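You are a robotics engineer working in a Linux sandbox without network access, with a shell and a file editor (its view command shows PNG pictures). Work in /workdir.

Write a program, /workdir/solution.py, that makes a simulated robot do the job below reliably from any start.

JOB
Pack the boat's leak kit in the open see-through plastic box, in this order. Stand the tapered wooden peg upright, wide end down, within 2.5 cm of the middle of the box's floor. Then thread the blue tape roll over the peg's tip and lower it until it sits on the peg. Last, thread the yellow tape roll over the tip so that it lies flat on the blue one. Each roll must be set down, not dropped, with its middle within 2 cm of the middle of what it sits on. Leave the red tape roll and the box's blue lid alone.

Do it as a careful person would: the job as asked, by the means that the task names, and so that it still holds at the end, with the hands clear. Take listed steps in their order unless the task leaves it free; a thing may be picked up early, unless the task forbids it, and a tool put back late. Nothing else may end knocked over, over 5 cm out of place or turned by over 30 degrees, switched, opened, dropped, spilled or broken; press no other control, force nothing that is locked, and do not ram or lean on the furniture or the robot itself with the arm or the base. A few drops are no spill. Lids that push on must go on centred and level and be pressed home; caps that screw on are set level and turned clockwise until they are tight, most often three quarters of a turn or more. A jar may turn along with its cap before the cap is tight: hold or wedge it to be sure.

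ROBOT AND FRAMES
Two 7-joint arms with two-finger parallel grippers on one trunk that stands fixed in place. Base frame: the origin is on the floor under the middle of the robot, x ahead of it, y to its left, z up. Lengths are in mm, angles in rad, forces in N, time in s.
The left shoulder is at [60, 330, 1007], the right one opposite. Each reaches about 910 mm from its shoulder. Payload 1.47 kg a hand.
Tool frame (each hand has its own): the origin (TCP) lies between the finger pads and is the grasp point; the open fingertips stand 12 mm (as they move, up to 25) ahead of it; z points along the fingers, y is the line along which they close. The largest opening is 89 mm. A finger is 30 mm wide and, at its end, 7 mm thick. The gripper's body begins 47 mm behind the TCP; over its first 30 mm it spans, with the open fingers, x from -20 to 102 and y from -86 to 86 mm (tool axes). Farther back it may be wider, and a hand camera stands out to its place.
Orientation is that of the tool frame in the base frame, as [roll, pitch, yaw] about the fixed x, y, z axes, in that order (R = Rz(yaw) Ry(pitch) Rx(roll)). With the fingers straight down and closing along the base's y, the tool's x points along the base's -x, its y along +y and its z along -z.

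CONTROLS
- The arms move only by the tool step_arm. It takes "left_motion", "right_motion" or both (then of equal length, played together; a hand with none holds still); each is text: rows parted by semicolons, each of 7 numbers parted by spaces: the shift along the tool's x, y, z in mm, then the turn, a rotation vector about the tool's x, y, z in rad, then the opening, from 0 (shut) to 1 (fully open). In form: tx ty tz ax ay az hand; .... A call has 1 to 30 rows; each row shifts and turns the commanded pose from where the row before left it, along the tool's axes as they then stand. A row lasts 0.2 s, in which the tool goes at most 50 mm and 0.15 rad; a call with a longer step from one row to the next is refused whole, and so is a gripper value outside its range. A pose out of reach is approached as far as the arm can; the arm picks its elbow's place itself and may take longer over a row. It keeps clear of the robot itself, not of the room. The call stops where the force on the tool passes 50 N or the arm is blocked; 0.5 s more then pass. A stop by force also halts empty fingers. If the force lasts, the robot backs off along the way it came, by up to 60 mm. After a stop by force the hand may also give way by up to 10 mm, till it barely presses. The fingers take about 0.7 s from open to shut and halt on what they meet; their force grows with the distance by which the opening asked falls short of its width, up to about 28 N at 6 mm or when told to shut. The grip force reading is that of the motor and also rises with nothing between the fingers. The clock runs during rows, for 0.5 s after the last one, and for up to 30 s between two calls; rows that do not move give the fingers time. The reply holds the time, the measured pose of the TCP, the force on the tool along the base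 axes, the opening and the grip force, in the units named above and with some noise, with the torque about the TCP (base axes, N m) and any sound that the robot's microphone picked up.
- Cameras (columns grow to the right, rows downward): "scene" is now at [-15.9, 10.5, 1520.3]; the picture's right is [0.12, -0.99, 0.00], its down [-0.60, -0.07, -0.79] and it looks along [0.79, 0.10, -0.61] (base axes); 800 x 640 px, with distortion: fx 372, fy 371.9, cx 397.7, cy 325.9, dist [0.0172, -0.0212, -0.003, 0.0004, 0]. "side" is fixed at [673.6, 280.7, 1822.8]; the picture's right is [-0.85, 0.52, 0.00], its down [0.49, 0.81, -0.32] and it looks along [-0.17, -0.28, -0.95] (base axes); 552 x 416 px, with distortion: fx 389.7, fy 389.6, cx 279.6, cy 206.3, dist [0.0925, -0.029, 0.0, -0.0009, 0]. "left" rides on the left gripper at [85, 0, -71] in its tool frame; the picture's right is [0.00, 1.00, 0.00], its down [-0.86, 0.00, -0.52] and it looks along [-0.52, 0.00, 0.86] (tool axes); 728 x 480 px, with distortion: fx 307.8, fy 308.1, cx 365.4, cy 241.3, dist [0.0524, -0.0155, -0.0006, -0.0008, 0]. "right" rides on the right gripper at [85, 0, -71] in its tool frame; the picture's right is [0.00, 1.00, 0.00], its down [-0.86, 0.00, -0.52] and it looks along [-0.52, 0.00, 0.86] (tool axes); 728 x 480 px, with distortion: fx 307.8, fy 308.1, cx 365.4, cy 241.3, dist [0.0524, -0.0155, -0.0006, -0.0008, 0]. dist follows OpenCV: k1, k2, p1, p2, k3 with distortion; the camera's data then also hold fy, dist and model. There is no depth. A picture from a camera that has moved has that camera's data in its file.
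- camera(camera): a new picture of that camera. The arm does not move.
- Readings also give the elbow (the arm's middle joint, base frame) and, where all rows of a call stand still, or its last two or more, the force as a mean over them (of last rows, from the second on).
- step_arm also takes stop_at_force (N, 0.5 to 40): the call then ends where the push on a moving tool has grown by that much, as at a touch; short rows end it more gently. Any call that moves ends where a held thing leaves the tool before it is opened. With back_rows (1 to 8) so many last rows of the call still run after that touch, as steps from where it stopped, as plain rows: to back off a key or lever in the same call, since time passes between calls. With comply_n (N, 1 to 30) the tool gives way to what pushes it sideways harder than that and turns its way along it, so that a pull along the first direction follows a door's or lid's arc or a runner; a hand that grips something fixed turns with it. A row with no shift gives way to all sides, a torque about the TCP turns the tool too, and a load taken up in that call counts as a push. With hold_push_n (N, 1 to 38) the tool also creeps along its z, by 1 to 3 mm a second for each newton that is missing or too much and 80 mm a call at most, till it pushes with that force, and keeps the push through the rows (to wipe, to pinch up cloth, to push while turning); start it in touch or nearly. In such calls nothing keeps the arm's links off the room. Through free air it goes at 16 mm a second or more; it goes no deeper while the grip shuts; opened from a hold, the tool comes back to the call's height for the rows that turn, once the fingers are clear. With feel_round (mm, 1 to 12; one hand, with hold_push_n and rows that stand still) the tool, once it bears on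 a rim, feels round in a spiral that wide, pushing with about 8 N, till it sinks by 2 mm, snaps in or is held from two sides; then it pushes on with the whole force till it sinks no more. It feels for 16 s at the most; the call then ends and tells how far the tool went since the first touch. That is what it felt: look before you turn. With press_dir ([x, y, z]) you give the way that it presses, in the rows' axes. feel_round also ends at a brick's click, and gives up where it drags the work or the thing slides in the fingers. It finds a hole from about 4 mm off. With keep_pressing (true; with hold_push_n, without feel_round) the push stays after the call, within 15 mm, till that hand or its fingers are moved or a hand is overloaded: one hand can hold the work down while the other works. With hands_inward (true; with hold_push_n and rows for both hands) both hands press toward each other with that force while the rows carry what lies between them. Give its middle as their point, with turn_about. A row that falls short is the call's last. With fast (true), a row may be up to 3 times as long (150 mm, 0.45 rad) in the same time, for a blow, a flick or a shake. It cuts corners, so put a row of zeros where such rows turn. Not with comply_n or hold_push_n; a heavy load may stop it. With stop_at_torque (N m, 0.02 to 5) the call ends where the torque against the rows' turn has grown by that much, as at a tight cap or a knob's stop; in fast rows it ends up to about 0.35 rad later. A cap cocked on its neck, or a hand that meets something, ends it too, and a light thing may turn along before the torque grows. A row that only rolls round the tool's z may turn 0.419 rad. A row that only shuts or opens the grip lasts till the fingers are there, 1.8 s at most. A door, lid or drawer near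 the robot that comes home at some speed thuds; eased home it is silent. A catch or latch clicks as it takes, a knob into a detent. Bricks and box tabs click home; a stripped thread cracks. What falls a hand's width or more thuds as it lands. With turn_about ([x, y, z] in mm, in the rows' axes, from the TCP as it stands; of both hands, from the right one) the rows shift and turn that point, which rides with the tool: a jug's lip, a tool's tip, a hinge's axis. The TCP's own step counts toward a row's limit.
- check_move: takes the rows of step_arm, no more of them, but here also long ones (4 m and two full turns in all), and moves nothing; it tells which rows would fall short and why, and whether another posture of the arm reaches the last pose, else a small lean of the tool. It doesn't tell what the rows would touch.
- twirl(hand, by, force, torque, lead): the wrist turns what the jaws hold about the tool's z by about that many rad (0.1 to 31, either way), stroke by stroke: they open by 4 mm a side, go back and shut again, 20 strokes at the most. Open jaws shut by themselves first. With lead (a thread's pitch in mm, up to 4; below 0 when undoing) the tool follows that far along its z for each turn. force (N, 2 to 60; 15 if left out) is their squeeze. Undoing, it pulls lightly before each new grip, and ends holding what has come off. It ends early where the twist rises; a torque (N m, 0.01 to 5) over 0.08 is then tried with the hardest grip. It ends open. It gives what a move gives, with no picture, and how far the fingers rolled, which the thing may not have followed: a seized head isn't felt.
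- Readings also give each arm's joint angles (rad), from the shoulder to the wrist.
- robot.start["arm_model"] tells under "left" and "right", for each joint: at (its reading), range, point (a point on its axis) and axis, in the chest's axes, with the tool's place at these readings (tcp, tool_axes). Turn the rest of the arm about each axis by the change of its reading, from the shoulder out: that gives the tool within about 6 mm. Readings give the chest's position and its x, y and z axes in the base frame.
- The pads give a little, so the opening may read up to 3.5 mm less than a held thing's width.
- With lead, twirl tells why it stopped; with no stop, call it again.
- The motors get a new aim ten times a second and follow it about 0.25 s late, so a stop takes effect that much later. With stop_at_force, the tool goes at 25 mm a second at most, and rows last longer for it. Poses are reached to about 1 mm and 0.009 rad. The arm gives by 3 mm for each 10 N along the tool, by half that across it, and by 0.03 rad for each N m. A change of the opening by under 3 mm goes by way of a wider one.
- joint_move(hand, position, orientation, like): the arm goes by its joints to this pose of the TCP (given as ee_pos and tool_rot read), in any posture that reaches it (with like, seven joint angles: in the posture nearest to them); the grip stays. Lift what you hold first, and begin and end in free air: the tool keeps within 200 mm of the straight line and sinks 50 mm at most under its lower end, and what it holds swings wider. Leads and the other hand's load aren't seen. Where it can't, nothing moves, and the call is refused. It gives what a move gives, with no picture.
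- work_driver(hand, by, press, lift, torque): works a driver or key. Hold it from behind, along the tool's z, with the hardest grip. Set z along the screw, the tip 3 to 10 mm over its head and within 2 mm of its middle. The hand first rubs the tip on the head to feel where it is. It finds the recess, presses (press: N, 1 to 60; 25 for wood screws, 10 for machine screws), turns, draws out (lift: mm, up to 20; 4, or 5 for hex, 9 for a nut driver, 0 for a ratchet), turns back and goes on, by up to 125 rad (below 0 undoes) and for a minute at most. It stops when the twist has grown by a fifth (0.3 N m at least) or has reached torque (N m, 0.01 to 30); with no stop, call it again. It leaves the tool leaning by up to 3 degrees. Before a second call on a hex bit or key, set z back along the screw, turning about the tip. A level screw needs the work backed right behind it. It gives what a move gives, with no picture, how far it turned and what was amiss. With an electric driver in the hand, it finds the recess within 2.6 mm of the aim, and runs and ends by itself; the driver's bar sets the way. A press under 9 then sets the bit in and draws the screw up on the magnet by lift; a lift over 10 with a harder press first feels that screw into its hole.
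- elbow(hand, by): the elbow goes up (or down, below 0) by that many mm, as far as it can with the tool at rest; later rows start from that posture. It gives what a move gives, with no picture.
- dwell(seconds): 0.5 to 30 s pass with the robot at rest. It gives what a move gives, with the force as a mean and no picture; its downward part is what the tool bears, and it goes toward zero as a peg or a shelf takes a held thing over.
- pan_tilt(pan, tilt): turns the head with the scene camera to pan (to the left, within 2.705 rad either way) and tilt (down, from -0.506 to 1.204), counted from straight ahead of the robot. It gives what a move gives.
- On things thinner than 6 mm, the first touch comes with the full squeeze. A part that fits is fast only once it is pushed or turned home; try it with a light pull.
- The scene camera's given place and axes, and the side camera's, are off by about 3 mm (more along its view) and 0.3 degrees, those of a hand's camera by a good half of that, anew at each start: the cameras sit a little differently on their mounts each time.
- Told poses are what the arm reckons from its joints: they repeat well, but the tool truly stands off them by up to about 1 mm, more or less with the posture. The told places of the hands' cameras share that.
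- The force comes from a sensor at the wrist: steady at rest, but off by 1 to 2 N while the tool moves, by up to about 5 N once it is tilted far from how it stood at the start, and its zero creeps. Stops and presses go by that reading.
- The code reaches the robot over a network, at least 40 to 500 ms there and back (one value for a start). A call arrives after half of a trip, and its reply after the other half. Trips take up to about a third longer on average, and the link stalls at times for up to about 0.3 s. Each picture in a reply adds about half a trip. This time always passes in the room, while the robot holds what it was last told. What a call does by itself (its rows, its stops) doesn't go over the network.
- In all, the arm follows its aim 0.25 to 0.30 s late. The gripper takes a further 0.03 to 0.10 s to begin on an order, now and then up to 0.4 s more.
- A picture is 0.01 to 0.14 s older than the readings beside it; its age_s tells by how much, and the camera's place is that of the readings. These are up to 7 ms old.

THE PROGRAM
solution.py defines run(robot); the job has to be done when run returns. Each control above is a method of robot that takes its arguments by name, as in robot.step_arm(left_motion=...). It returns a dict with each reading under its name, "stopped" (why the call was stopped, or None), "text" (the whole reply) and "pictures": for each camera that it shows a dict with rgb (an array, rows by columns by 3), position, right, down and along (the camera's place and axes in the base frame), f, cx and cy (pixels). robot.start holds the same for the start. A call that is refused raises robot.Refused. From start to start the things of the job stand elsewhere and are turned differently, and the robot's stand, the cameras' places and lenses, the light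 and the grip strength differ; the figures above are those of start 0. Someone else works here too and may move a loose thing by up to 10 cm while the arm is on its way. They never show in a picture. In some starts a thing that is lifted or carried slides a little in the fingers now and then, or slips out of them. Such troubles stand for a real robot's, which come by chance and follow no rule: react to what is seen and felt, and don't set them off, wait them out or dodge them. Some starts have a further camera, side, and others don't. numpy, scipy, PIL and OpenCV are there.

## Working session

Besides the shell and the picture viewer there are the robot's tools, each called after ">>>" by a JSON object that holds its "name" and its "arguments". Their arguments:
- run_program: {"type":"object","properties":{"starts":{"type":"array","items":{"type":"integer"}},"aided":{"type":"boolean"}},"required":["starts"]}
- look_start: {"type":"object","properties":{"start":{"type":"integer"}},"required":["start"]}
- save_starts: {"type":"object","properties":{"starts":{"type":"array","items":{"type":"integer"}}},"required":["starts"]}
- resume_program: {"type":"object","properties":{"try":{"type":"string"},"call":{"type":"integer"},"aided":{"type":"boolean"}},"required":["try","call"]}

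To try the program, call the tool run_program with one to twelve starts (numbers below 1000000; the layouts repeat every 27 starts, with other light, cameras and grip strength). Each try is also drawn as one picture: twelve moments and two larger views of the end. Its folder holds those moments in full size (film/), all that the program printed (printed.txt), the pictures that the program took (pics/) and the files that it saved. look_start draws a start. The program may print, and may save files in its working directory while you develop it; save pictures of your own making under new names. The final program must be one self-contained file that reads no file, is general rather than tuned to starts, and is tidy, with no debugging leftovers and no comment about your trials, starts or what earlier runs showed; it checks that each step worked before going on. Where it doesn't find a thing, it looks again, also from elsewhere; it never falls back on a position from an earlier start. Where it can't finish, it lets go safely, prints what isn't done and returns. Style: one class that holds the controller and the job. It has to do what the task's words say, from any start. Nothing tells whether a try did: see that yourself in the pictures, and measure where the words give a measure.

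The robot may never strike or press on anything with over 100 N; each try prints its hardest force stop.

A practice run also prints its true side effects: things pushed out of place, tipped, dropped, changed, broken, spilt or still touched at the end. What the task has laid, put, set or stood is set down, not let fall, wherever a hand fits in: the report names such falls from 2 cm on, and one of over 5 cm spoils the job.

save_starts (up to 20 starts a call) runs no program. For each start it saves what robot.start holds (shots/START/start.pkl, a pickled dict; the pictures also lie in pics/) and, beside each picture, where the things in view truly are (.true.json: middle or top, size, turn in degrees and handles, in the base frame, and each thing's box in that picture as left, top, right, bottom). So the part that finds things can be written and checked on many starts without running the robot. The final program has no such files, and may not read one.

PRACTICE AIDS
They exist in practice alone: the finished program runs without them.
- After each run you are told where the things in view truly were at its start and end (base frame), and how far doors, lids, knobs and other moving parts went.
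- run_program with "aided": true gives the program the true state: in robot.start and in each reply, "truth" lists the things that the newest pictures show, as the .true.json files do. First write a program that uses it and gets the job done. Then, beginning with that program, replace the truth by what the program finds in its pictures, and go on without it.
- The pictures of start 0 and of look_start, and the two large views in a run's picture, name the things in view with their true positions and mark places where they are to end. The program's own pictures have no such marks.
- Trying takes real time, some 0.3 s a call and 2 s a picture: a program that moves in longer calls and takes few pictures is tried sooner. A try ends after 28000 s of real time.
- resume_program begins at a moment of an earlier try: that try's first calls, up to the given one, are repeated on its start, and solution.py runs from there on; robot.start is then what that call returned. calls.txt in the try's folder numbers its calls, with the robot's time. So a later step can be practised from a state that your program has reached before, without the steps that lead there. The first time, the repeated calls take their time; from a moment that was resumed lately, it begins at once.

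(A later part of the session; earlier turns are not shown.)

View /workdir/runs/022_start5414/film.png

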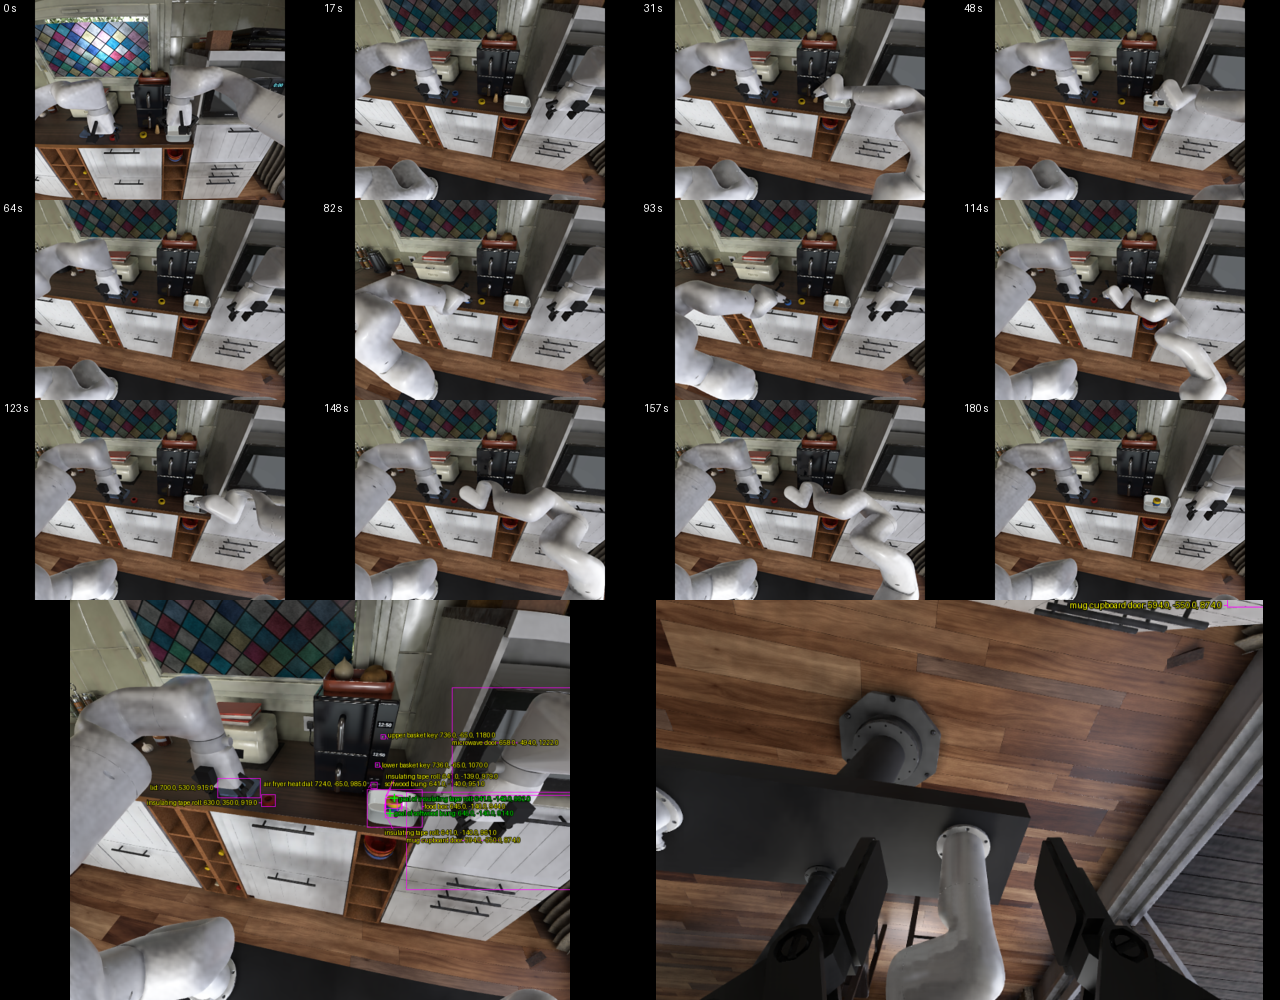

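```bash
cd /workdir && OMP_NUM_THREADS=1 python - < /tmp/t_sing22.py; cmp main.py solution.py && echo clean
```

```text
155
end 20 30 14 err med/max 0.4 1.3 fastest 0.31 model miss 0.25
end 30 40 13 err med/max 0.7 1.1 fastest 0.15 model miss 0.18
end 40 60 26 err med/max 0.8 1.2 fastest 0.22 model miss 0.13
end 60 80 43 err med/max 0.6 2.1 fastest 0.26 model miss 0.05
end 80 120 45 err med/max 0.6 1.9 fastest 0.29 model miss 0.06
end 120 999 14 err med/max 0.9 1.7 fastest 0.86 model miss 0.33
path 20 30 19 err med/max 0.6 1.3 fastest 0.86 model miss 0.33
path 30 40 15 err med/max 0.8 1.9 fastest 0.29 model miss 0.18
path 40 60 35 err med/max 0.8 2.1 fastest 0.26 model miss 0.13
path 60 80 44 err med/max 0.6 1.6 fastest 0.22 model miss 0.06
path 80 120 38 err med/max 0.6 1.9 fastest 0.17 model miss 0.04
path 120 999 4 err med/max 0.9 1.1 fastest 0.12 model miss 0.02
clean
```

>>> {"name": "run_program", "arguments": {"starts": [8114,8123,8124,8100,8110,8118,8115,8108,8117,8126,8111,8105], "aided": false}}

```text
start 8114: the program ran to its end; ended at 186 s after 85 calls; force stops 0; side effects: none; picture: runs/023_start8114/film.png
truly, at the start (base frame, mm): softwood bung middle [688.0, 15.0, 947.0], turned 128.0 degrees; blue box top [645.0, -140.0, 914.0], turned -90.0 degrees; insulating tape roll middle [722.0, 374.0, 919.0], turned -17.0 degrees; insulating tape roll middle [654.0, 124.0, 919.0], turned -1.0 degrees; upper basket key middle [736.0, -65.0, 1180.0], slid to -0.0 (shut 0.0, open 3.0); food box middle [645.0, -140.0, 944.0], turned -90.0 degrees; lower basket key middle [736.0, -65.0, 1070.0], slid to -0.0 (shut 0.0, open 3.0); air fryer heat dial middle [724.0, -65.0, 985.0], turned to 140.0 degrees (shut 0.0, open 210.0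)
truly, at the end (base frame, mm): softwood bung middle [646.0, -138.0, 951.0], turned 88.0 degrees; blue box top [645.0, -140.0, 914.0], turned -90.0 degrees; insulating tape roll middle [646.0, -138.0, 961.0], turned -105.0 degrees; insulating tape roll middle [646.0, -138.0, 979.0], turned 9.0 degrees; insulating tape roll middle [630.0, 350.0, 919.0], turned -90.0 degrees; food box middle [645.0, -140.0, 944.0], turned -90.0 degrees; upper basket key middle [736.0, -65.0, 1180.0], slid to -0.0 (shut 0.0, open 3.0); lower basket key middle [736.0, -65.0, 1070.0], slid to -0.0 (shut 0.0, open 3.0); microwave door middle [658.0, -494.0, 1222.0], turned to 0.0 degrees (shut 0.0, open 100.0); air fryer heat dial middle [724.0, -65.0, 985.0], turned to 140.0 degrees (shut 0.0, open 210.0); lid middle [700.0, 530.0, 915.0], turned -90.0 degrees
truly, parts that move: upper basket key slides from 0 (shut) to 3 (open) mm: -0 at the start, -0 to -0 on the way, -0 at the end; lower basket key slides from 0 (shut) to 3 (open) mm: -0 at the start, -0 to -0 on the way, -0 at the end; air fryer heat dial turns from 0 (shut) to 210 (open) degrees: 140 at the start, 140 to 140 on the way, 140 at the end; microwave door turns from 0 (shut) to 100 (open) degrees: 0 at the start, 0 to 0 on the way, 0 at the end; upper air fryer drawer slides from 0 (shut) to 220 (open) mm: 0 at the start, 0 to 0 on the way, 0 at the end; lower air fryer drawer slides from 0 (shut) to 220 (open) mm: 0 at the start, 0 to 0 on the way, 0 at the end; mug cupboard door turns from 0 (shut) to 100 (open) degrees: 0 at the start, 0 to 0 on the way, 0 at the end; dry goods drawer slides from 0 (shut) to 450 (open) mm: 0 at the start, 0 to 0 on the way, 0 at the end

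start 8123: the program ran to its end; ended at 207 s after 87 calls; force stops 0; side effects: none; picture: runs/023_start8123/film.png
truly, at the start (base frame, mm): softwood bung middle [604.0, 83.0, 947.0], turned -47.0 degrees; blue box top [640.0, -152.0, 914.0], turned 80.0 degrees; insulating tape roll middle [791.0, 238.0, 919.0], turned 113.0 degrees; insulating tape roll middle [649.0, 222.0, 919.0], turned 43.0 degrees; food box middle [640.0, -152.0, 944.0], turned 80.0 degrees; lower basket key middle [736.0, -115.0, 1070.0], slid to -0.0 (shut 0.0, open 3.0); air fryer heat dial middle [724.0, -115.0, 985.0], turned to 140.0 degrees (shut 0.0, open 210.0); insulating tape roll middle [630.0, 300.0, 919.0], turned -90.0 degrees; upper air fryer drawer middle [810.0, 22.0, 1179.0], slid to 0.0 (shut 0.0, open 220.0)
truly, at the end (base frame, mm): softwood bung middle [639.0, -152.0, 951.0], turned -72.0 degrees; blue box top [640.0, -152.0, 914.0], turned 80.0 degrees; insulating tape roll middle [639.0, -152.0, 961.0], turned 43.0 degrees; insulating tape roll middle [639.0, -152.0, 979.0], turned -17.0 degrees; insulating tape roll middle [630.0, 300.0, 919.0], turned -90.0 degrees; food box middle [640.0, -152.0, 944.0], turned 80.0 degrees; microwave door middle [658.0, -544.0, 1222.0], turned to 0.0 degrees (shut 0.0, open 100.0); upper basket key middle [736.0, -115.0, 1180.0], slid to -0.0 (shut 0.0, open 3.0); lower basket key middle [736.0, -115.0, 1070.0], slid to -0.0 (shut 0.0, open 3.0); air fryer heat dial middle [724.0, -115.0, 985.0], turned to 140.0 degrees (shut 0.0, open 210.0); lid middle [700.0, 480.0, 915.0], turned -90.0 degrees
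truly, parts that move: lower basket key slides from 0 (shut) to 3 (open) mm: -0 at the start, -0 to -0 on the way, -0 at the end; air fryer heat dial turns from 0 (shut) to 210 (open) degrees: 140 at the start, 140 to 140 on the way, 140 at the end; upper air fryer drawer slides from 0 (shut) to 220 (open) mm: 0 at the start, 0 to 0 on the way, 0 at the end; microwave door turns from 0 (shut) to 100 (open) degrees: 0 at the start, 0 to 0 on the way, 0 at the end; upper basket key slides from 0 (shut) to 3 (open) mm: -0 at the start, -0 to -0 on the way, -0 at the end; lower air fryer drawer slides from 0 (shut) to 220 (open) mm: 0 at the start, 0 to 0 on the way, 0 at the end; dry goods drawer slides from 0 (shut) to 450 (open) mm: 0 at the start, 0 to 0 on the way, 0 at the end

start 8124: the program ran to its end; ended at 182 s after 85 calls; force stops 0; side effects: none; picture: runs/023_start8124/film.png
truly, at the start (base frame, mm): softwood bung middle [534.0, 73.0, 947.0], turned -12.0 degrees; blue box top [584.0, -172.0, 914.0], turned -97.0 degrees; insulating tape roll middle [610.0, 79.0, 919.0], turned 128.0 degrees; insulating tape roll middle [802.0, 278.0, 919.0], turned 157.0 degrees; food box middle [584.0, -172.0, 944.0], turned -97.0 degrees; insulating tape roll middle [580.0, 250.0, 919.0], turned -90.0 degrees; upper basket key middle [686.0, -165.0, 1180.0], slid to -0.0 (shut 0.0, open 3.0); air fryer heat dial middle [674.0, -165.0, 985.0], turned to 140.0 degrees (shut 0.0, open 210.0); upper air fryer drawer middle [760.0, -28.0, 1179.0], slid to 0.0 (shut 0.0, open 220.0); lower air fryer drawer middle [760.0, -28.0, 995.0], slid to 0.0 (shut 0.0, open 220.0)
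truly, at the end (base frame, mm): softwood bung middle [584.0, -172.0, 951.0], turned -62.0 degrees; blue box top [584.0, -172.0, 914.0], turned -97.0 degrees; insulating tape roll middle [584.0, -172.0, 961.0], turned 98.0 degrees; insulating tape roll middle [583.0, -173.0, 979.0], turned 81.0 degrees; insulating tape roll middle [580.0, 250.0, 919.0], turned -90.0 degrees; food box middle [584.0, -172.0, 944.0], turned -97.0 degrees; upper basket key middle [686.0, -165.0, 1180.0], slid to -0.0 (shut 0.0, open 3.0); lower basket key middle [686.0, -165.0, 1070.0], slid to -0.0 (shut 0.0, open 3.0); air fryer heat dial middle [674.0, -165.0, 985.0], turned to 140.0 degrees (shut 0.0, open 210.0); lid middle [650.0, 430.0, 915.0], turned -90.0 degrees; microwave door middle [608.0, -594.0, 1222.0], turned to 0.0 degrees (shut 0.0, open 100.0)
truly, parts that move: upper basket key slides from 0 (shut) to 3 (open) mm: -0 at the start, -0 to -0 on the way, -0 at the end; air fryer heat dial turns from 0 (shut) to 210 (open) degrees: 140 at the start, 140 to 140 on the way, 140 at the end; upper air fryer drawer slides from 0 (shut) to 220 (open) mm: 0 at the start, 0 to 0 on the way, 0 at the end; lower air fryer drawer slides from 0 (shut) to 220 (open) mm: 0 at the start, 0 to 0 on the way, 0 at the end; microwave door turns from 0 (shut) to 100 (open) degrees: 0 at the start, 0 to 0 on the way, 0 at the end; lower basket key slides from 0 (shut) to 3 (open) mm: -0 at the start, -0 to -0 on the way, -0 at the end; dry goods drawer slides from 0 (shut) to 450 (open) mm: 0 at the start, 0 to 0 on the way, 0 at the end

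start 8100: the program ran to its end; ended at 194 s after 83 calls; force stops 0; side effects: none; picture: runs/023_start8100/film.png
truly, at the start (base frame, mm): softwood bung middle [644.0, 46.0, 947.0], turned 79.0 degrees; blue box top [627.0, -185.0, 914.0], turned 93.0 degrees; insulating tape roll middle [700.0, 214.0, 919.0], turned 77.0 degrees; insulating tape roll middle [807.0, 229.0, 919.0], turned -2.0 degrees; food box middle [627.0, -185.0, 944.0], turned 93.0 degrees; air fryer heat dial middle [724.0, -115.0, 985.0], turned to 140.0 degrees (shut 0.0, open 210.0); insulating tape roll middle [630.0, 300.0, 919.0], turned -90.0 degrees; upper air fryer drawer middle [810.0, 22.0, 1179.0], slid to 0.0 (shut 0.0, open 220.0)
truly, at the end (base frame, mm): softwood bung middle [630.0, -184.0, 951.0], turned 69.0 degrees; blue box top [627.0, -185.0, 914.0], turned 93.0 degrees; insulating tape roll middle [630.0, -184.0, 960.0], turned 47.0 degrees; insulating tape roll middle [629.0, -185.0, 978.0], turned -42.0 degrees; insulating tape roll middle [630.0, 300.0, 919.0], turned -90.0 degrees; food box middle [627.0, -185.0, 944.0], turned 93.0 degrees; microwave door middle [658.0, -544.0, 1222.0], turned to 0.0 degrees (shut 0.0, open 100.0); upper basket key middle [736.0, -115.0, 1180.0], slid to -0.0 (shut 0.0, open 3.0); lower basket key middle [736.0, -115.0, 1070.0], slid to -0.0 (shut 0.0, open 3.0); air fryer heat dial middle [724.0, -115.0, 985.0], turned to 140.0 degrees (shut 0.0, open 210.0); lid middle [700.0, 480.0, 915.0], turned -90.0 degrees
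truly, parts that move: air fryer heat dial turns from 0 (shut) to 210 (open) degrees: 140 at the start, 140 to 140 on the way, 140 at the end; upper air fryer drawer slides from 0 (shut) to 220 (open) mm: 0 at the start, 0 to 0 on the way, 0 at the end; microwave door turns from 0 (shut) to 100 (open) degrees: 0 at the start, 0 to 0 on the way, 0 at the end; upper basket key slides from 0 (shut) to 3 (open) mm: -0 at the start, -0 to -0 on the way, -0 at the end; lower basket key slides from 0 (shut) to 3 (open) mm: -0 at the start, -0 to -0 on the way, -0 at the end; lower air fryer drawer slides from 0 (shut) to 220 (open) mm: 0 at the start, 0 to 0 on the way, 0 at the end; mug cupboard door turns from 0 (shut) to 100 (open) degrees: 0 at the start, 0 to 0 on the way, 0 at the end; dry goods drawer slides from 0 (shut) to 450 (open) mm: 0 at the start, 0 to 0 on the way, 0 at the end

start 8110: the program ran to its end; ended at 225 s after 107 calls; force stops 0; side effects: none; picture: runs/023_start8110/film.png
truly, at the start (base frame, mm): softwood bung middle [698.0, -83.0, 947.0], turned -31.0 degrees; blue box top [643.0, -285.0, 914.0], turned 179.0 degrees; insulating tape roll middle [748.0, 254.0, 919.0], turned 73.0 degrees; insulating tape roll middle [846.0, 244.0, 919.0], turned -75.0 degrees; upper basket key middle [736.0, -165.0, 1180.0], slid to -0.0 (shut 0.0, open 3.0); insulating tape roll middle [630.0, 250.0, 919.0], turned -90.0 degrees; lower basket key middle [736.0, -165.0, 1070.0], slid to -0.0 (shut 0.0, open 3.0); food box middle [643.0, -285.0, 944.0], turned 179.0 degrees; air fryer heat dial middle [724.0, -165.0, 985.0], turned to 140.0 degrees (shut 0.0, open 210.0)
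truly, at the end (base frame, mm): softwood bung middle [642.0, -284.0, 951.0], turned -109.0 degrees; blue box top [643.0, -285.0, 914.0], turned 179.0 degrees; insulating tape roll middle [642.0, -284.0, 961.0], turned -55.0 degrees; insulating tape roll middle [642.0, -285.0, 979.0], turned -135.0 degrees; insulating tape roll middle [630.0, 250.0, 919.0], turned -90.0 degrees; food box middle [643.0, -285.0, 944.0], turned 179.0 degrees; upper basket key middle [736.0, -165.0, 1180.0], slid to -0.0 (shut 0.0, open 3.0); lower basket key middle [736.0, -165.0, 1070.0], slid to -0.0 (shut 0.0, open 3.0); air fryer heat dial middle [724.0, -165.0, 985.0], turned to 140.0 degrees (shut 0.0, open 210.0); lid middle [700.0, 430.0, 915.0], turned -90.0 degrees; microwave door middle [658.0, -594.0, 1222.0], turned to 0.0 degrees (shut 0.0, open 100.0)
truly, parts that move: upper basket key slides from 0 (shut) to 3 (open) mm: -0 at the start, -0 to -0 on the way, -0 at the end; lower basket key slides from 0 (shut) to 3 (open) mm: -0 at the start, -0 to -0 on the way, -0 at the end; air fryer heat dial turns from 0 (shut) to 210 (open) degrees: 140 at the start, 140 to 140 on the way, 140 at the end; microwave door turns from 0 (shut) to 100 (open) degrees: 0 at the start, 0 to 0 on the way, 0 at the end; upper air fryer drawer slides from 0 (shut) to 220 (open) mm: 0 at the start, 0 to 0 on the way, 0 at the end; lower air fryer drawer slides from 0 (shut) to 220 (open) mm: 0 at the start, 0 to 0 on the way, 0 at the end; microwave turntable turns from 0 (shut) to 90 (open) degrees: 0 at the start, 0 to 0 on the way, 0 at the end; mug cupboard door turns from 0 (shut) to 100 (open) degrees: 0 at the start, 0 to 0 on the way, 0 at the end

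start 8118: the program ran to its end; ended at 247 s after 108 calls; force stops 0; side effects: none; picture: runs/023_start8118/film.png
truly, at the start (base frame, mm): softwood bung middle [739.0, -162.0, 947.0], turned -164.0 degrees; blue box top [622.0, -100.0, 914.0], turned -93.0 degrees; insulating tape roll middle [673.0, 113.0, 919.0], turned 31.0 degrees; insulating tape roll middle [726.0, 272.0, 919.0], turned -7.0 degrees; microwave stop button middle [642.0, -717.0, 1120.0], slid to -0.0 (shut 0.0, open 2.0); microwave door middle [658.0, -494.0, 1222.0], turned to 0.0 degrees (shut 0.0, open 100.0); microwave start button middle [642.0, -761.0, 1120.0], slid to -0.0 (shut 0.0, open 2.0); insulating tape roll middle [630.0, 350.0, 919.0], turned -90.0 degrees; food box middle [622.0, -100.0, 944.0], turned -93.0 degrees; mug cupboard door middle [594.0, -550.0, 874.0], turned to 0.0 degrees (shut 0.0, open 100.0); upper basket key middle [736.0, -65.0, 1180.0], slid to -0.0 (shut 0.0, open 3.0); lower basket key middle [736.0, -65.0, 1070.0], slid to -0.0 (shut 0.0, open 3.0); air fryer heat dial middle [724.0, -65.0, 985.0], turned to 140.0 degrees (shut 0.0, open 210.0)
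truly, at the end (base frame, mm): softwood bung middle [622.0, -101.0, 951.0], turned -136.0 degrees; blue box top [622.0, -100.0, 914.0], turned -93.0 degrees; insulating tape roll middle [622.0, -101.0, 961.0], turned 21.0 degrees; insulating tape roll middle [624.0, -99.0, 979.0], turned -35.0 degrees; insulating tape roll middle [630.0, 350.0, 919.0], turned -90.0 degrees; food box middle [622.0, -100.0, 944.0], turned -93.0 degrees; upper basket key middle [736.0, -65.0, 1180.0], slid to -0.0 (shut 0.0, open 3.0); lower basket key middle [736.0, -65.0, 1070.0], slid to -0.0 (shut 0.0, open 3.0); microwave door middle [658.0, -494.0, 1222.0], turned to 0.0 degrees (shut 0.0, open 100.0); air fryer heat dial middle [724.0, -65.0, 985.0], turned to 140.0 degrees (shut 0.0, open 210.0); lid middle [700.0, 530.0, 915.0], turned -90.0 degrees
truly, parts that move: microwave stop button slides from 0 (shut) to 2 (open) mm: -0 at the start, -0 to -0 on the way, -0 at the end; microwave door turns from 0 (shut) to 100 (open) degrees: 0 at the start, 0 to 0 on the way, 0 at the end; microwave start button slides from 0 (shut) to 2 (open) mm: -0 at the start, -0 to -0 on the way, -0 at the end; mug cupboard door turns from 0 (shut) to 100 (open) degrees: 0 at the start, 0 to 0 on the way, 0 at the end; upper basket key slides from 0 (shut) to 3 (open) mm: -0 at the start, -0 to -0 on the way, -0 at the end; lower basket key slides from 0 (shut) to 3 (open) mm: -0 at the start, -0 to -0 on the way, -0 at the end; air fryer heat dial turns from 0 (shut) to 210 (open) degrees: 140 at the start, 140 to 140 on the way, 140 at the end; upper air fryer drawer slides from 0 (shut) to 220 (open) mm: 0 at the start, 0 to 0 on the way, 0 at the end

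start 8115: the program ran to its end; ended at 281 s after 115 calls; force stops 0; side effects: none; picture: runs/023_start8115/film.png
truly, at the start (base frame, mm): softwood bung middle [769.0, 269.0, 947.0], turned 22.0 degrees; blue box top [645.0, -140.0, 914.0], turned -90.0 degrees; insulating tape roll middle [670.0, 47.0, 919.0], turned -36.0 degrees; insulating tape roll middle [791.0, 368.0, 919.0], turned -51.0 degrees; upper basket key middle [736.0, -65.0, 1180.0], slid to -0.0 (shut 0.0, open 3.0); lower basket key middle [736.0, -65.0, 1070.0], slid to -0.0 (shut 0.0, open 3.0); food box middle [645.0, -140.0, 944.0], turned -90.0 degrees
truly, at the end (base frame, mm): softwood bung middle [648.0, -138.0, 951.0], turned 22.0 degrees; blue box top [645.0, -140.0, 914.0], turned -90.0 degrees; insulating tape roll middle [648.0, -138.0, 961.0], turned -54.0 degrees; insulating tape roll middle [648.0, -138.0, 979.0], turned -112.0 degrees; insulating tape roll middle [630.0, 350.0, 919.0], turned -90.0 degrees; food box middle [645.0, -140.0, 944.0], turned -90.0 degrees; upper basket key middle [736.0, -65.0, 1180.0], slid to -0.0 (shut 0.0, open 3.0); microwave door middle [658.0, -494.0, 1222.0], turned to 0.0 degrees (shut 0.0, open 100.0); lower basket key middle [736.0, -65.0, 1070.0], slid to -0.0 (shut 0.0, open 3.0); air fryer heat dial middle [724.0, -65.0, 985.0], turned to 140.0 degrees (shut 0.0, open 210.0); lid middle [700.0, 530.0, 915.0], turned -90.0 degrees
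truly, parts that move: upper basket key slides from 0 (shut) to 3 (open) mm: -0 at the start, -0 to -0 on the way, -0 at the end; lower basket key slides from 0 (shut) to 3 (open) mm: -0 at the start, -0 to -0 on the way, -0 at the end; microwave door turns from 0 (shut) to 100 (open) degrees: 0 at the start, 0 to 0 on the way, 0 at the end; air fryer heat dial turns from 0 (shut) to 210 (open) degrees: 140 at the start, 140 to 140 on the way, 140 at the end; upper air fryer drawer slides from 0 (shut) to 220 (open) mm: 0 at the start, 0 to 0 on the way, 0 at the end; lower air fryer drawer slides from 0 (shut) to 220 (open) mm: 0 at the start, 0 to 0 on the way, 0 at the end; dry goods drawer slides from 0 (shut) to 450 (open) mm: 0 at the start, 0 to 0 on the way, 0 at the end; mug cupboard door turns from 0 (shut) to 100 (open) degrees: 0 at the start, 0 to 0 on the way, 0 at the end
Trying again: the hand has no room to set the blue down

start 8108: the program ran to its end; ended at 298 s after 88 calls; force stops 0; side effects: none; picture: runs/023_start8108/film.png
truly, at the start (base frame, mm): softwood bung middle [477.0, -368.0, 947.0], turned 143.0 degrees; blue box top [401.0, -497.0, 914.0], turned -122.0 degrees; insulating tape roll middle [757.0, -343.0, 919.0], turned 108.0 degrees; insulating tape roll middle [645.0, -254.0, 919.0], turned -123.0 degrees; upper basket key middle [475.0, -566.0, 1180.0], slid to -0.0 (shut 0.0, open 3.0); lower basket key middle [475.0, -566.0, 1070.0], slid to -0.0 (shut 0.0, open 3.0); upper air fryer drawer middle [624.0, -522.0, 1179.0], slid to 0.0 (shut 0.0, open 220.0); air fryer heat dial middle [466.0, -558.0, 985.0], turned to 140.0 degrees (shut 0.0, open 210.0); food box middle [401.0, -497.0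, 944.0], turned -122.0 degrees; potato middle [603.0, -617.0, 1327.0], turned -105.0 degrees; lower air fryer drawer middle [624.0, -522.0, 995.0], slid to 0.0 (shut 0.0, open 220.0); terracotta dish middle [667.0, -610.0, 1312.0], turned -135.0 degrees; air fryer middle [677.0, -620.0, 1102.0], turned -135.0 degrees; potato middle [663.0, -677.0, 1327.0], turned -75.0 degrees; onion middle [738.0, -596.0, 1340.0], turned -135.0 degrees
truly, at the end (base frame, mm): softwood bung middle [764.0, -282.0, 947.0], turned -137.0 degrees; blue box top [401.0, -497.0, 914.0], turned -122.0 degrees; insulating tape roll middle [757.0, -343.0, 919.0], turned 108.0 degrees; insulating tape roll middle [645.0, -254.0, 919.0], turned -123.0 degrees; microwave door middle [116.0, -815.0, 1222.0], turned to 0.0 degrees (shut 0.0, open 100.0); mug cupboard door middle [31.0, -809.0, 874.0], turned to 0.0 degrees (shut 0.0, open 100.0); microwave turntable middle [238.0, -948.0, 1119.0], turned to 0.0 degrees (shut 0.0, open 90.0)
truly, parts that move: upper basket key slides from 0 (shut) to 3 (open) mm: -0 at the start, -0 to -0 on the way, -0 at the end; lower basket key slides from 0 (shut) to 3 (open) mm: -0 at the start, -0 to -0 on the way, -0 at the end; upper air fryer drawer slides from 0 (shut) to 220 (open) mm: 0 at the start, 0 to 0 on the way, 0 at the end; air fryer heat dial turns from 0 (shut) to 210 (open) degrees: 140 at the start, 140 to 140 on the way, 140 at the end; lower air fryer drawer slides from 0 (shut) to 220 (open) mm: 0 at the start, 0 to 0.1 on the way, 0 at the end; microwave door turns from 0 (shut) to 100 (open) degrees: 0 at the start, 0 to 0 on the way, 0 at the end; mug cupboard door turns from 0 (shut) to 100 (open) degrees: 0 at the start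, 0 to 0 on the way, 0 at the end; microwave stop button slides from 0 (shut) to 2 (open) mm: -0 at the start, -0 to -0 on the way, -0 at the end
Trying again: the box is no longer where it was
Trying again: the right arm did not get there (stopped in row 4 (right hand): the arm was blocked (forearm on something outside); the commanded pose is now the measured one)
Trying again: the right arm did not get there (stopped in row 29 (right hand): the arm was blocked (forearm on something outside); the commanded pose is now the measured one)
Trying again: the right arm did not get there (stopped in row 30 (right hand): the arm was blocked; the commanded pose is now the measured one)
Trying again: the right arm did not get there (stopped in row 1 (right hand): the arm was blocked (forearm on something outside); the commanded pose is now the measured one)
Trying again: the right arm did not get there (stopped in row 4 (right hand): the arm was blocked (forearm on something outside); the commanded pose is now the measured one)
Trying again: the right arm did not get there (stopped in row 30 (right hand): the arm was blocked; the commanded pose is now the measured one)
Not done: stand the peg in the middle of the box
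Not done: seat the blue roll on the peg
Not done: lay the yellow roll on the blue one

start 8117: the program ran to its end; ended at 235 s after 100 calls; force stops 0; side effects: none; picture: runs/023_start8117/film.png
truly, at the start (base frame, mm): softwood bung middle [713.0, -2.0, 947.0], turned -20.0 degrees; blue box top [695.0, -240.0, 914.0], turned -90.0 degrees; insulating tape roll middle [711.0, -69.0, 919.0], turned -84.0 degrees; insulating tape roll middle [867.0, 229.0, 919.0], turned 166.0 degrees; upper basket key middle [786.0, -165.0, 1180.0], slid to -0.0 (shut 0.0, open 3.0); insulating tape roll middle [680.0, 250.0, 919.0], turned -90.0 degrees; food box middle [695.0, -240.0, 944.0], turned -90.0 degrees; lower basket key middle [786.0, -165.0, 1070.0], slid to -0.0 (shut 0.0, open 3.0)
truly, at the end (base frame, mm): softwood bung middle [696.0, -241.0, 951.0], turned 10.0 degrees; blue box top [695.0, -240.0, 914.0], turned -90.0 degrees; insulating tape roll middle [696.0, -241.0, 961.0], turned -113.0 degrees; insulating tape roll middle [696.0, -242.0, 979.0], turned 120.0 degrees; insulating tape roll middle [680.0, 250.0, 919.0], turned -90.0 degrees; food box middle [695.0, -240.0, 944.0], turned -90.0 degrees; microwave door middle [708.0, -594.0, 1222.0], turned to 0.0 degrees (shut 0.0, open 100.0); upper basket key middle [786.0, -165.0, 1180.0], slid to -0.0 (shut 0.0, open 3.0); lid middle [750.0, 430.0, 915.0], turned -90.0 degrees; lower basket key middle [786.0, -165.0, 1070.0], slid to -0.0 (shut 0.0, open 3.0)
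truly, parts that move: upper basket key slides from 0 (shut) to 3 (open) mm: -0 at the start, -0 to -0 on the way, -0 at the end; lower basket key slides from 0 (shut) to 3 (open) mm: -0 at the start, -0 to -0 on the way, -0 at the end; microwave door turns from 0 (shut) to 100 (open) degrees: 0 at the start, 0 to 0 on the way, 0 at the end; air fryer heat dial turns from 0 (shut) to 210 (open) degrees: 140 at the start, 140 to 140 on the way, 140 at the end; upper air fryer drawer slides from 0 (shut) to 220 (open) mm: 0 at the start, 0 to 0 on the way, 0 at the end; lower air fryer drawer slides from 0 (shut) to 220 (open) mm: 0 at the start, 0 to 0 on the way, 0 at the end; mug cupboard door turns from 0 (shut) to 100 (open) degrees: 0 at the start, 0 to 0 on the way, 0 at the end; dry goods drawer slides from 0 (shut) to 450 (open) mm: 0 at the start, 0 to 0 on the way, 0 at the end
Trying again: the blue is not between the fingers

start 8126: the program ran to its end; ended at 206 s after 87 calls; force stops 0; side effects: none; picture: runs/023_start8126/film.png
truly, at the start (base frame, mm): softwood bung middle [688.0, -107.0, 947.0], turned -168.0 degrees; blue box top [695.0, -240.0, 914.0], turned -90.0 degrees; insulating tape roll middle [656.0, 36.0, 919.0], turned 82.0 degrees; insulating tape roll middle [842.0, 216.0, 919.0], turned -104.0 degrees; food box middle [695.0, -240.0, 944.0], turned -90.0 degrees; insulating tape roll middle [680.0, 250.0, 919.0], turned -90.0 degrees; upper basket key middle [786.0, -165.0, 1180.0], slid to -0.0 (shut 0.0, open 3.0); lower basket key middle [786.0, -165.0, 1070.0], slid to -0.0 (shut 0.0, open 3.0); air fryer heat dial middle [774.0, -165.0, 985.0], turned to 140.0 degrees (shut 0.0, open 210.0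)
truly, at the end (base frame, mm): softwood bung middle [699.0, -241.0, 951.0], turned 155.0 degrees; blue box top [695.0, -240.0, 914.0], turned -90.0 degrees; insulating tape roll middle [699.0, -241.0, 960.0], turned 52.0 degrees; insulating tape roll middle [700.0, -239.0, 978.0], turned -146.0 degrees; insulating tape roll middle [680.0, 250.0, 919.0], turned -90.0 degrees; food box middle [695.0, -240.0, 944.0], turned -90.0 degrees; microwave door middle [708.0, -594.0, 1222.0], turned to 0.0 degrees (shut 0.0, open 100.0); upper basket key middle [786.0, -165.0, 1180.0], slid to -0.0 (shut 0.0, open 3.0); lid middle [750.0, 430.0, 915.0], turned -90.0 degrees; lower basket key middle [786.0, -165.0, 1070.0], slid to -0.0 (shut 0.0, open 3.0)
truly, parts that move: upper basket key slides from 0 (shut) to 3 (open) mm: -0 at the start, -0 to -0 on the way, -0 at the end; lower basket key slides from 0 (shut) to 3 (open) mm: -0 at the start, -0 to -0 on the way, -0 at the end; air fryer heat dial turns from 0 (shut) to 210 (open) degrees: 140 at the start, 140 to 140 on the way, 140 at the end; microwave door turns from 0 (shut) to 100 (open) degrees: 0 at the start, 0 to 0 on the way, 0 at the end; upper air fryer drawer slides from 0 (shut) to 220 (open) mm: 0 at the start, 0 to 0 on the way, 0 at the end; lower air fryer drawer slides from 0 (shut) to 220 (open) mm: 0 at the start, 0 to 0 on the way, 0 at the end; mug cupboard door turns from 0 (shut) to 100 (open) degrees: 0 at the start, 0 to 0 on the way, 0 at the end; dry goods drawer slides from 0 (shut) to 450 (open) mm: 0 at the start, 0 to 0 on the way, 0 at the end

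start 8111: the program ran to its end; ended at 177 s after 85 calls; force stops 0; side effects: none; picture: runs/023_start8111/film.png
truly, at the start (base frame, mm): softwood bung middle [705.0, -80.0, 947.0], turned 176.0 degrees; blue box top [645.0, -240.0, 914.0], turned -90.0 degrees; insulating tape roll middle [645.0, 120.0, 919.0], turned -115.0 degrees; insulating tape roll middle [802.0, 191.0, 919.0], turned -24.0 degrees; upper basket key middle [736.0, -165.0, 1180.0], slid to -0.0 (shut 0.0, open 3.0); lower basket key middle [736.0, -165.0, 1070.0], slid to -0.0 (shut 0.0, open 3.0); food box middle [645.0, -240.0, 944.0], turned -90.0 degrees; air fryer heat dial middle [724.0, -165.0, 985.0], turned to 140.0 degrees (shut 0.0, open 210.0); insulating tape roll middle [630.0, 250.0, 919.0], turned -90.0 degrees
truly, at the end (base frame, mm): softwood bung middle [645.0, -239.0, 951.0], turned 146.0 degrees; blue box top [645.0, -240.0, 914.0], turned -90.0 degrees; insulating tape roll middle [646.0, -239.0, 961.0], turned -141.0 degrees; insulating tape roll middle [645.0, -238.0, 979.0], turned -85.0 degrees; insulating tape roll middle [630.0, 250.0, 919.0], turned -90.0 degrees; food box middle [645.0, -240.0, 944.0], turned -90.0 degrees; upper basket key middle [736.0, -165.0, 1180.0], slid to -0.0 (shut 0.0, open 3.0); lower basket key middle [736.0, -165.0, 1070.0], slid to -0.0 (shut 0.0, open 3.0); air fryer heat dial middle [724.0, -165.0, 985.0], turned to 140.0 degrees (shut 0.0, open 210.0); lid middle [700.0, 430.0, 915.0], turned -90.0 degrees; microwave door middle [658.0, -594.0, 1222.0], turned to 0.0 degrees (shut 0.0, open 100.0)
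truly, parts that move: upper basket key slides from 0 (shut) to 3 (open) mm: -0 at the start, -0 to -0 on the way, -0 at the end; lower basket key slides from 0 (shut) to 3 (open) mm: -0 at the start, -0 to -0 on the way, -0 at the end; air fryer heat dial turns from 0 (shut) to 210 (open) degrees: 140 at the start, 140 to 140 on the way, 140 at the end; microwave door turns from 0 (shut) to 100 (open) degrees: 0 at the start, 0 to 0 on the way, 0 at the end; upper air fryer drawer slides from 0 (shut) to 220 (open) mm: 0 at the start, 0 to 0 on the way, 0 at the end; lower air fryer drawer slides from 0 (shut) to 220 (open) mm: 0 at the start, 0 to 0 on the way, 0 at the end; dry goods drawer slides from 0 (shut) to 450 (open) mm: 0 at the start, 0 to 0 on the way, 0 at the end

start 8105: the program ran to its end; ended at 175 s after 89 calls; force stops 0; side effects: none; picture: runs/023_start8105/film.png
truly, at the start (base frame, mm): softwood bung middle [701.0, 92.0, 947.0], turned -154.0 degrees; blue box top [644.0, -89.0, 914.0], turned -89.0 degrees; insulating tape roll middle [619.0, 186.0, 919.0], turned 64.0 degrees; insulating tape roll middle [807.0, 274.0, 919.0], turned 153.0 degrees; upper basket key middle [736.0, -115.0, 1180.0], slid to -0.0 (shut 0.0, open 3.0); insulating tape roll middle [630.0, 300.0, 919.0], turned -90.0 degrees; food box middle [644.0, -89.0, 944.0], turned -89.0 degrees; lower basket key middle [736.0, -115.0, 1070.0], slid to -0.0 (shut 0.0, open 3.0); air fryer heat dial middle [724.0, -115.0, 985.0], turned to 140.0 degrees (shut 0.0, open 210.0)
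truly, at the end (base frame, mm): softwood bung middle [645.0, -90.0, 951.0], turned -176.0 degrees; blue box top [644.0, -89.0, 914.0], turned -89.0 degrees; insulating tape roll middle [645.0, -90.0, 961.0], turned 23.0 degrees; insulating tape roll middle [646.0, -90.0, 979.0], turned 126.0 degrees; insulating tape roll middle [630.0, 300.0, 919.0], turned -90.0 degrees; food box middle [644.0, -89.0, 944.0], turned -89.0 degrees; upper basket key middle [736.0, -115.0, 1180.0], slid to -0.0 (shut 0.0, open 3.0); lower basket key middle [736.0, -115.0, 1070.0], slid to -0.0 (shut 0.0, open 3.0); microwave door middle [658.0, -544.0, 1222.0], turned to 0.0 degrees (shut 0.0, open 100.0); air fryer heat dial middle [724.0, -115.0, 985.0], turned to 140.0 degrees (shut 0.0, open 210.0); lid middle [700.0, 480.0, 915.0], turned -90.0 degrees
truly, parts that move: upper basket key slides from 0 (shut) to 3 (open) mm: -0 at the start, -0 to -0 on the way, -0 at the end; lower basket key slides from 0 (shut) to 3 (open) mm: -0 at the start, -0 to -0 on the way, -0 at the end; air fryer heat dial turns from 0 (shut) to 210 (open) degrees: 140 at the start, 140 to 140 on the way, 140 at the end; microwave door turns from 0 (shut) to 100 (open) degrees: 0 at the start, 0 to 0 on the way, 0 at the end; upper air fryer drawer slides from 0 (shut) to 220 (open) mm: 0 at the start, 0 to 0 on the way, 0 at the end; lower air fryer drawer slides from 0 (shut) to 220 (open) mm: 0 at the start, 0 to 0 on the way, 0 at the end; dry goods drawer slides from 0 (shut) to 450 (open) mm: 0 at the start, 0 to 0 on the way, 0 at the end
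```

View /workdir/runs/023_start8108/film.png

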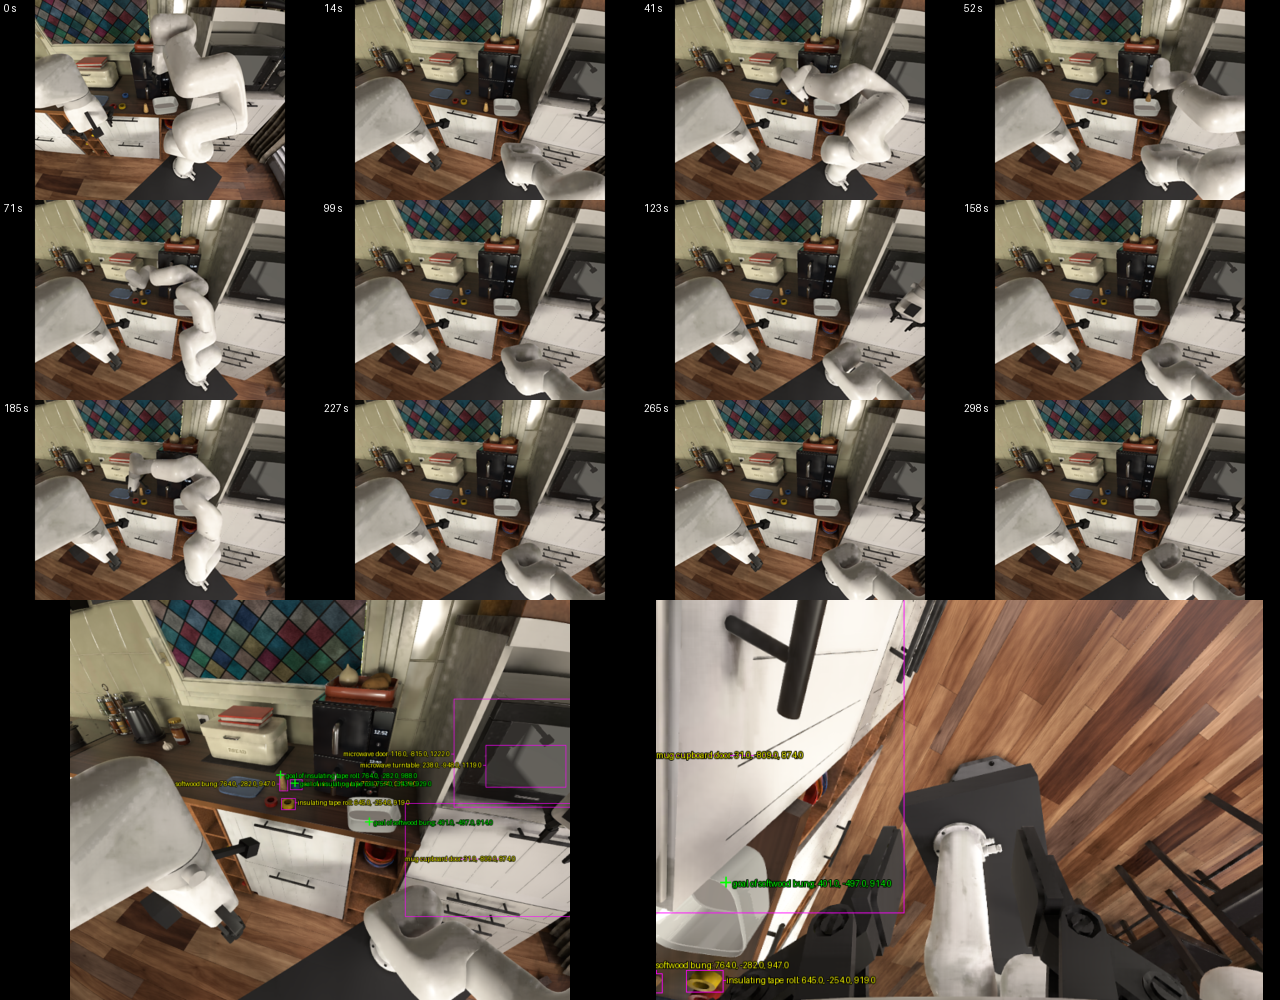

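```bash
cd /workdir && ls runs/023_start8108 runs/023_start8108/pics | head -80; cut -c1-110 runs/023_start8108/calls.txt | head -100; cat main.py devtail.py > solution.py; cat rl.py mont.py
```

```text
runs/023_start8108:
calls.txt
film
film.png
pics
printed.txt
solution.py

runs/023_start8108/pics:
000_left.json
000_left.png
000_right.json
000_right.png
000_scene.json
000_scene.png
000_side.json
000_side.png
006_scene.json
006_scene.png
009_right.json
009_right.png
012_right.json
012_right.png
014_right.json
014_right.png
017_right.json
017_right.png
019_right.json
019_right.png
023_right.json
023_right.png
027_scene.json
027_scene.png
030_right.json
030_right.png
034_right.json
034_right.png
048_scene.json
048_scene.png
051_left.json
051_left.png
057_right.json
057_right.png
065_scene.json
065_scene.png
067_left.json
067_left.png
076_scene.json
076_scene.png
078_left.json
078_left.png
086_scene.json
086_scene.png
088_left.json
088_left.png
097_scene.json
097_scene.png
099_left.json
099_left.png
108_scene.json
108_scene.png
110_left.json
110_left.png
1 6.9 s step_arm
2 12.7 s step_arm
3 14.0 s pan_tilt
4 14.1 s camera
5 21.1 s step_arm
6 21.3 s camera
7 28.7 s step_arm
8 28.9 s camera
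9 31.2 s step_arm
10 31.4 s camera
11 34.6 s step_arm
12 34.8 s camera
13 37.8 s step_arm
14 38.0 s camera
15 40.7 s step_arm
16 43.9 s step_arm
17 44.0 s camera
18 45.9 s step_arm
19 47.1 s step_arm
20 47.3 s camera
21 52.3 s step_arm
22 52.4 s camera
23 60.1 s step_arm
24 61.1 s step_arm
25 61.2 s camera
26 63.3 s step_arm
27 65.2 s step_arm
28 67.2 s step_arm
29 68.3 s dwell
30 69.8 s step_arm
31 70.9 s step_arm
32 72.8 s step_arm
33 80.2 s step_arm
34 81.4 s step_arm
35 82.5 s pan_tilt
36 82.7 s camera
37 88.3 s step_arm
38 88.4 s camera
39 98.7 s step_arm
40 106.2 s step_arm
41 108.2 s step_arm
42 108.4 s camera
43 115.4 s step_arm
44 116.2 s step_arm
45 123.4 s step_arm
46 124.9 s step_arm
47 126.0 s pan_tilt
48 126.1 s camera
49 132.1 s step_arm
50 132.2 s camera
51 141.5 s step_arm
52 149.8 s step_arm
53 151.2 s step_arm
54 158.0 s step_arm
55 159.1 s pan_tilt
56 159.2 s camera
57 164.7 s step_arm
58 164.9 s camera
59 175.5 s step_arm
60 183.8 s step_arm
61 185.3 s step_arm
62 192.3 s step_arm
63 193.5 s pan_tilt
64 193.6 s camera
65 199.3 s step_arm
66 199.5 s camera
67 209.6 s step_arm
68 217.0 s step_arm
69 218.9 s step_arm
70 220.4 s step_arm
71 227.4 s step_arm
72 228.5 s pan_tilt
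73 228.6 s camera
74 234.7 s step_arm
75 234.9 s camera
76 245.1 s step_arm
77 252.4 s step_arm
78 255.0 s step_arm
79 256.6 s step_arm
80 263.6 s step_arm
81 264.7 s pan_tilt
82 264.8 s camera
83 270.9 s step_arm
84 271.0 s camera
85 281.5 s step_arm
86 289.0 s step_arm
87 290.7 s step_arm
88 297.6 s step_arm
import pickle,glob,numpy as np,cv2,main as M
from mont import mont
np.set_printoptions(precision=2,suppress=True,linewidth=200)
def load(run,s='*'):
    return pickle.load(open(glob.glob(f'runs/{run:03d}_start{s}')[0]+'/log.pkl','rb'))
def restore(L,n):
    p=M.Packer(M.Record(start=L[0][2]));st,p.origin,p.axes,p.opening,p.load,p.things,p.packed=pickle.loads(L[n][1]['memory'])
    if st:p.state=st
    p.read_arms();c=L[n][1]['camera'];return p,p.read_picture(c,L[n][2]['pictures'][c])
def cams(L): return [n for n,e in enumerate(L) if e[0]=='camera']
def bgr(L,n): return np.ascontiguousarray(L[n][2]['pictures'][L[n][1]['camera']]['rgb'][...,::-1])
def draw(im,v,t,col=(0,255,0)):
    for r in M.project(v,M.rims(t)): cv2.polylines(im,[(np.clip(r,-3000,3000)*8).astype(np.int32)],True,col,1,cv2.LINE_AA,3)
def vim(v,name): return cv2.cvtColor(((v.votes[name]+1)*127).astype(np.uint8),cv2.COLOR_GRAY2BGR)
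def show(x): return f"<{x.name} {x.centre.round(1)} {x.axis.round(2)} m{getattr(x,'match',0):.2f}>" if x else 'None'
if __name__=='__main__':
    import sys
    L=load(int(sys.argv[1]),sys.argv[2]);ns=list(map(int,sys.argv[3:])) or cams(L)
    k=len(ns);mont([bgr(L,n) for n in ns],'viz/a.png',2 if k<=6 else 3 if k<=12 else 5,1 if k<=6 else .75 if k<=12 else .5,ns)
import cv2,numpy as np,sys
def mont(files,out,cols,scale=1.0,labels=None):
    ims=[]
    for i,f in enumerate(files):
        im=cv2.imread(f) if isinstance(f,str) else f.copy()
        im=cv2.resize(im,None,fx=scale,fy=scale,interpolation=cv2.INTER_AREA if scale<1 else cv2.INTER_CUBIC)
        if labels: cv2.putText(im,str(labels[i]),(5,20),0,0.6,(0,255,255),2)
        ims.append(im)
    H=max(i.shape[0] for i in ims);W=max(i.shape[1] for i in ims)
    rows=(len(ims)+cols-1)//cols
    M=np.zeros((H*rows,W*cols,3),np.uint8)
    for k,im in enumerate(ims):
        r,c=divmod(k,cols);M[r*H:r*H+im.shape[0],c*W:c*W+im.shape[1]]=im
    cv2.imwrite(out,M)
if __name__=='__main__':
    for j in range(3):
        ss=list(range(j*9,j*9+9))
        mont([f'shots/{s}/pics/000_side.png' for s in ss],f'viz/side{j}.png',3,1.0,ss)
        mont([f'shots/{s}/pics/000_scene.png' for s in ss],f'viz/scene{j}.png',3,0.75,ss)
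```

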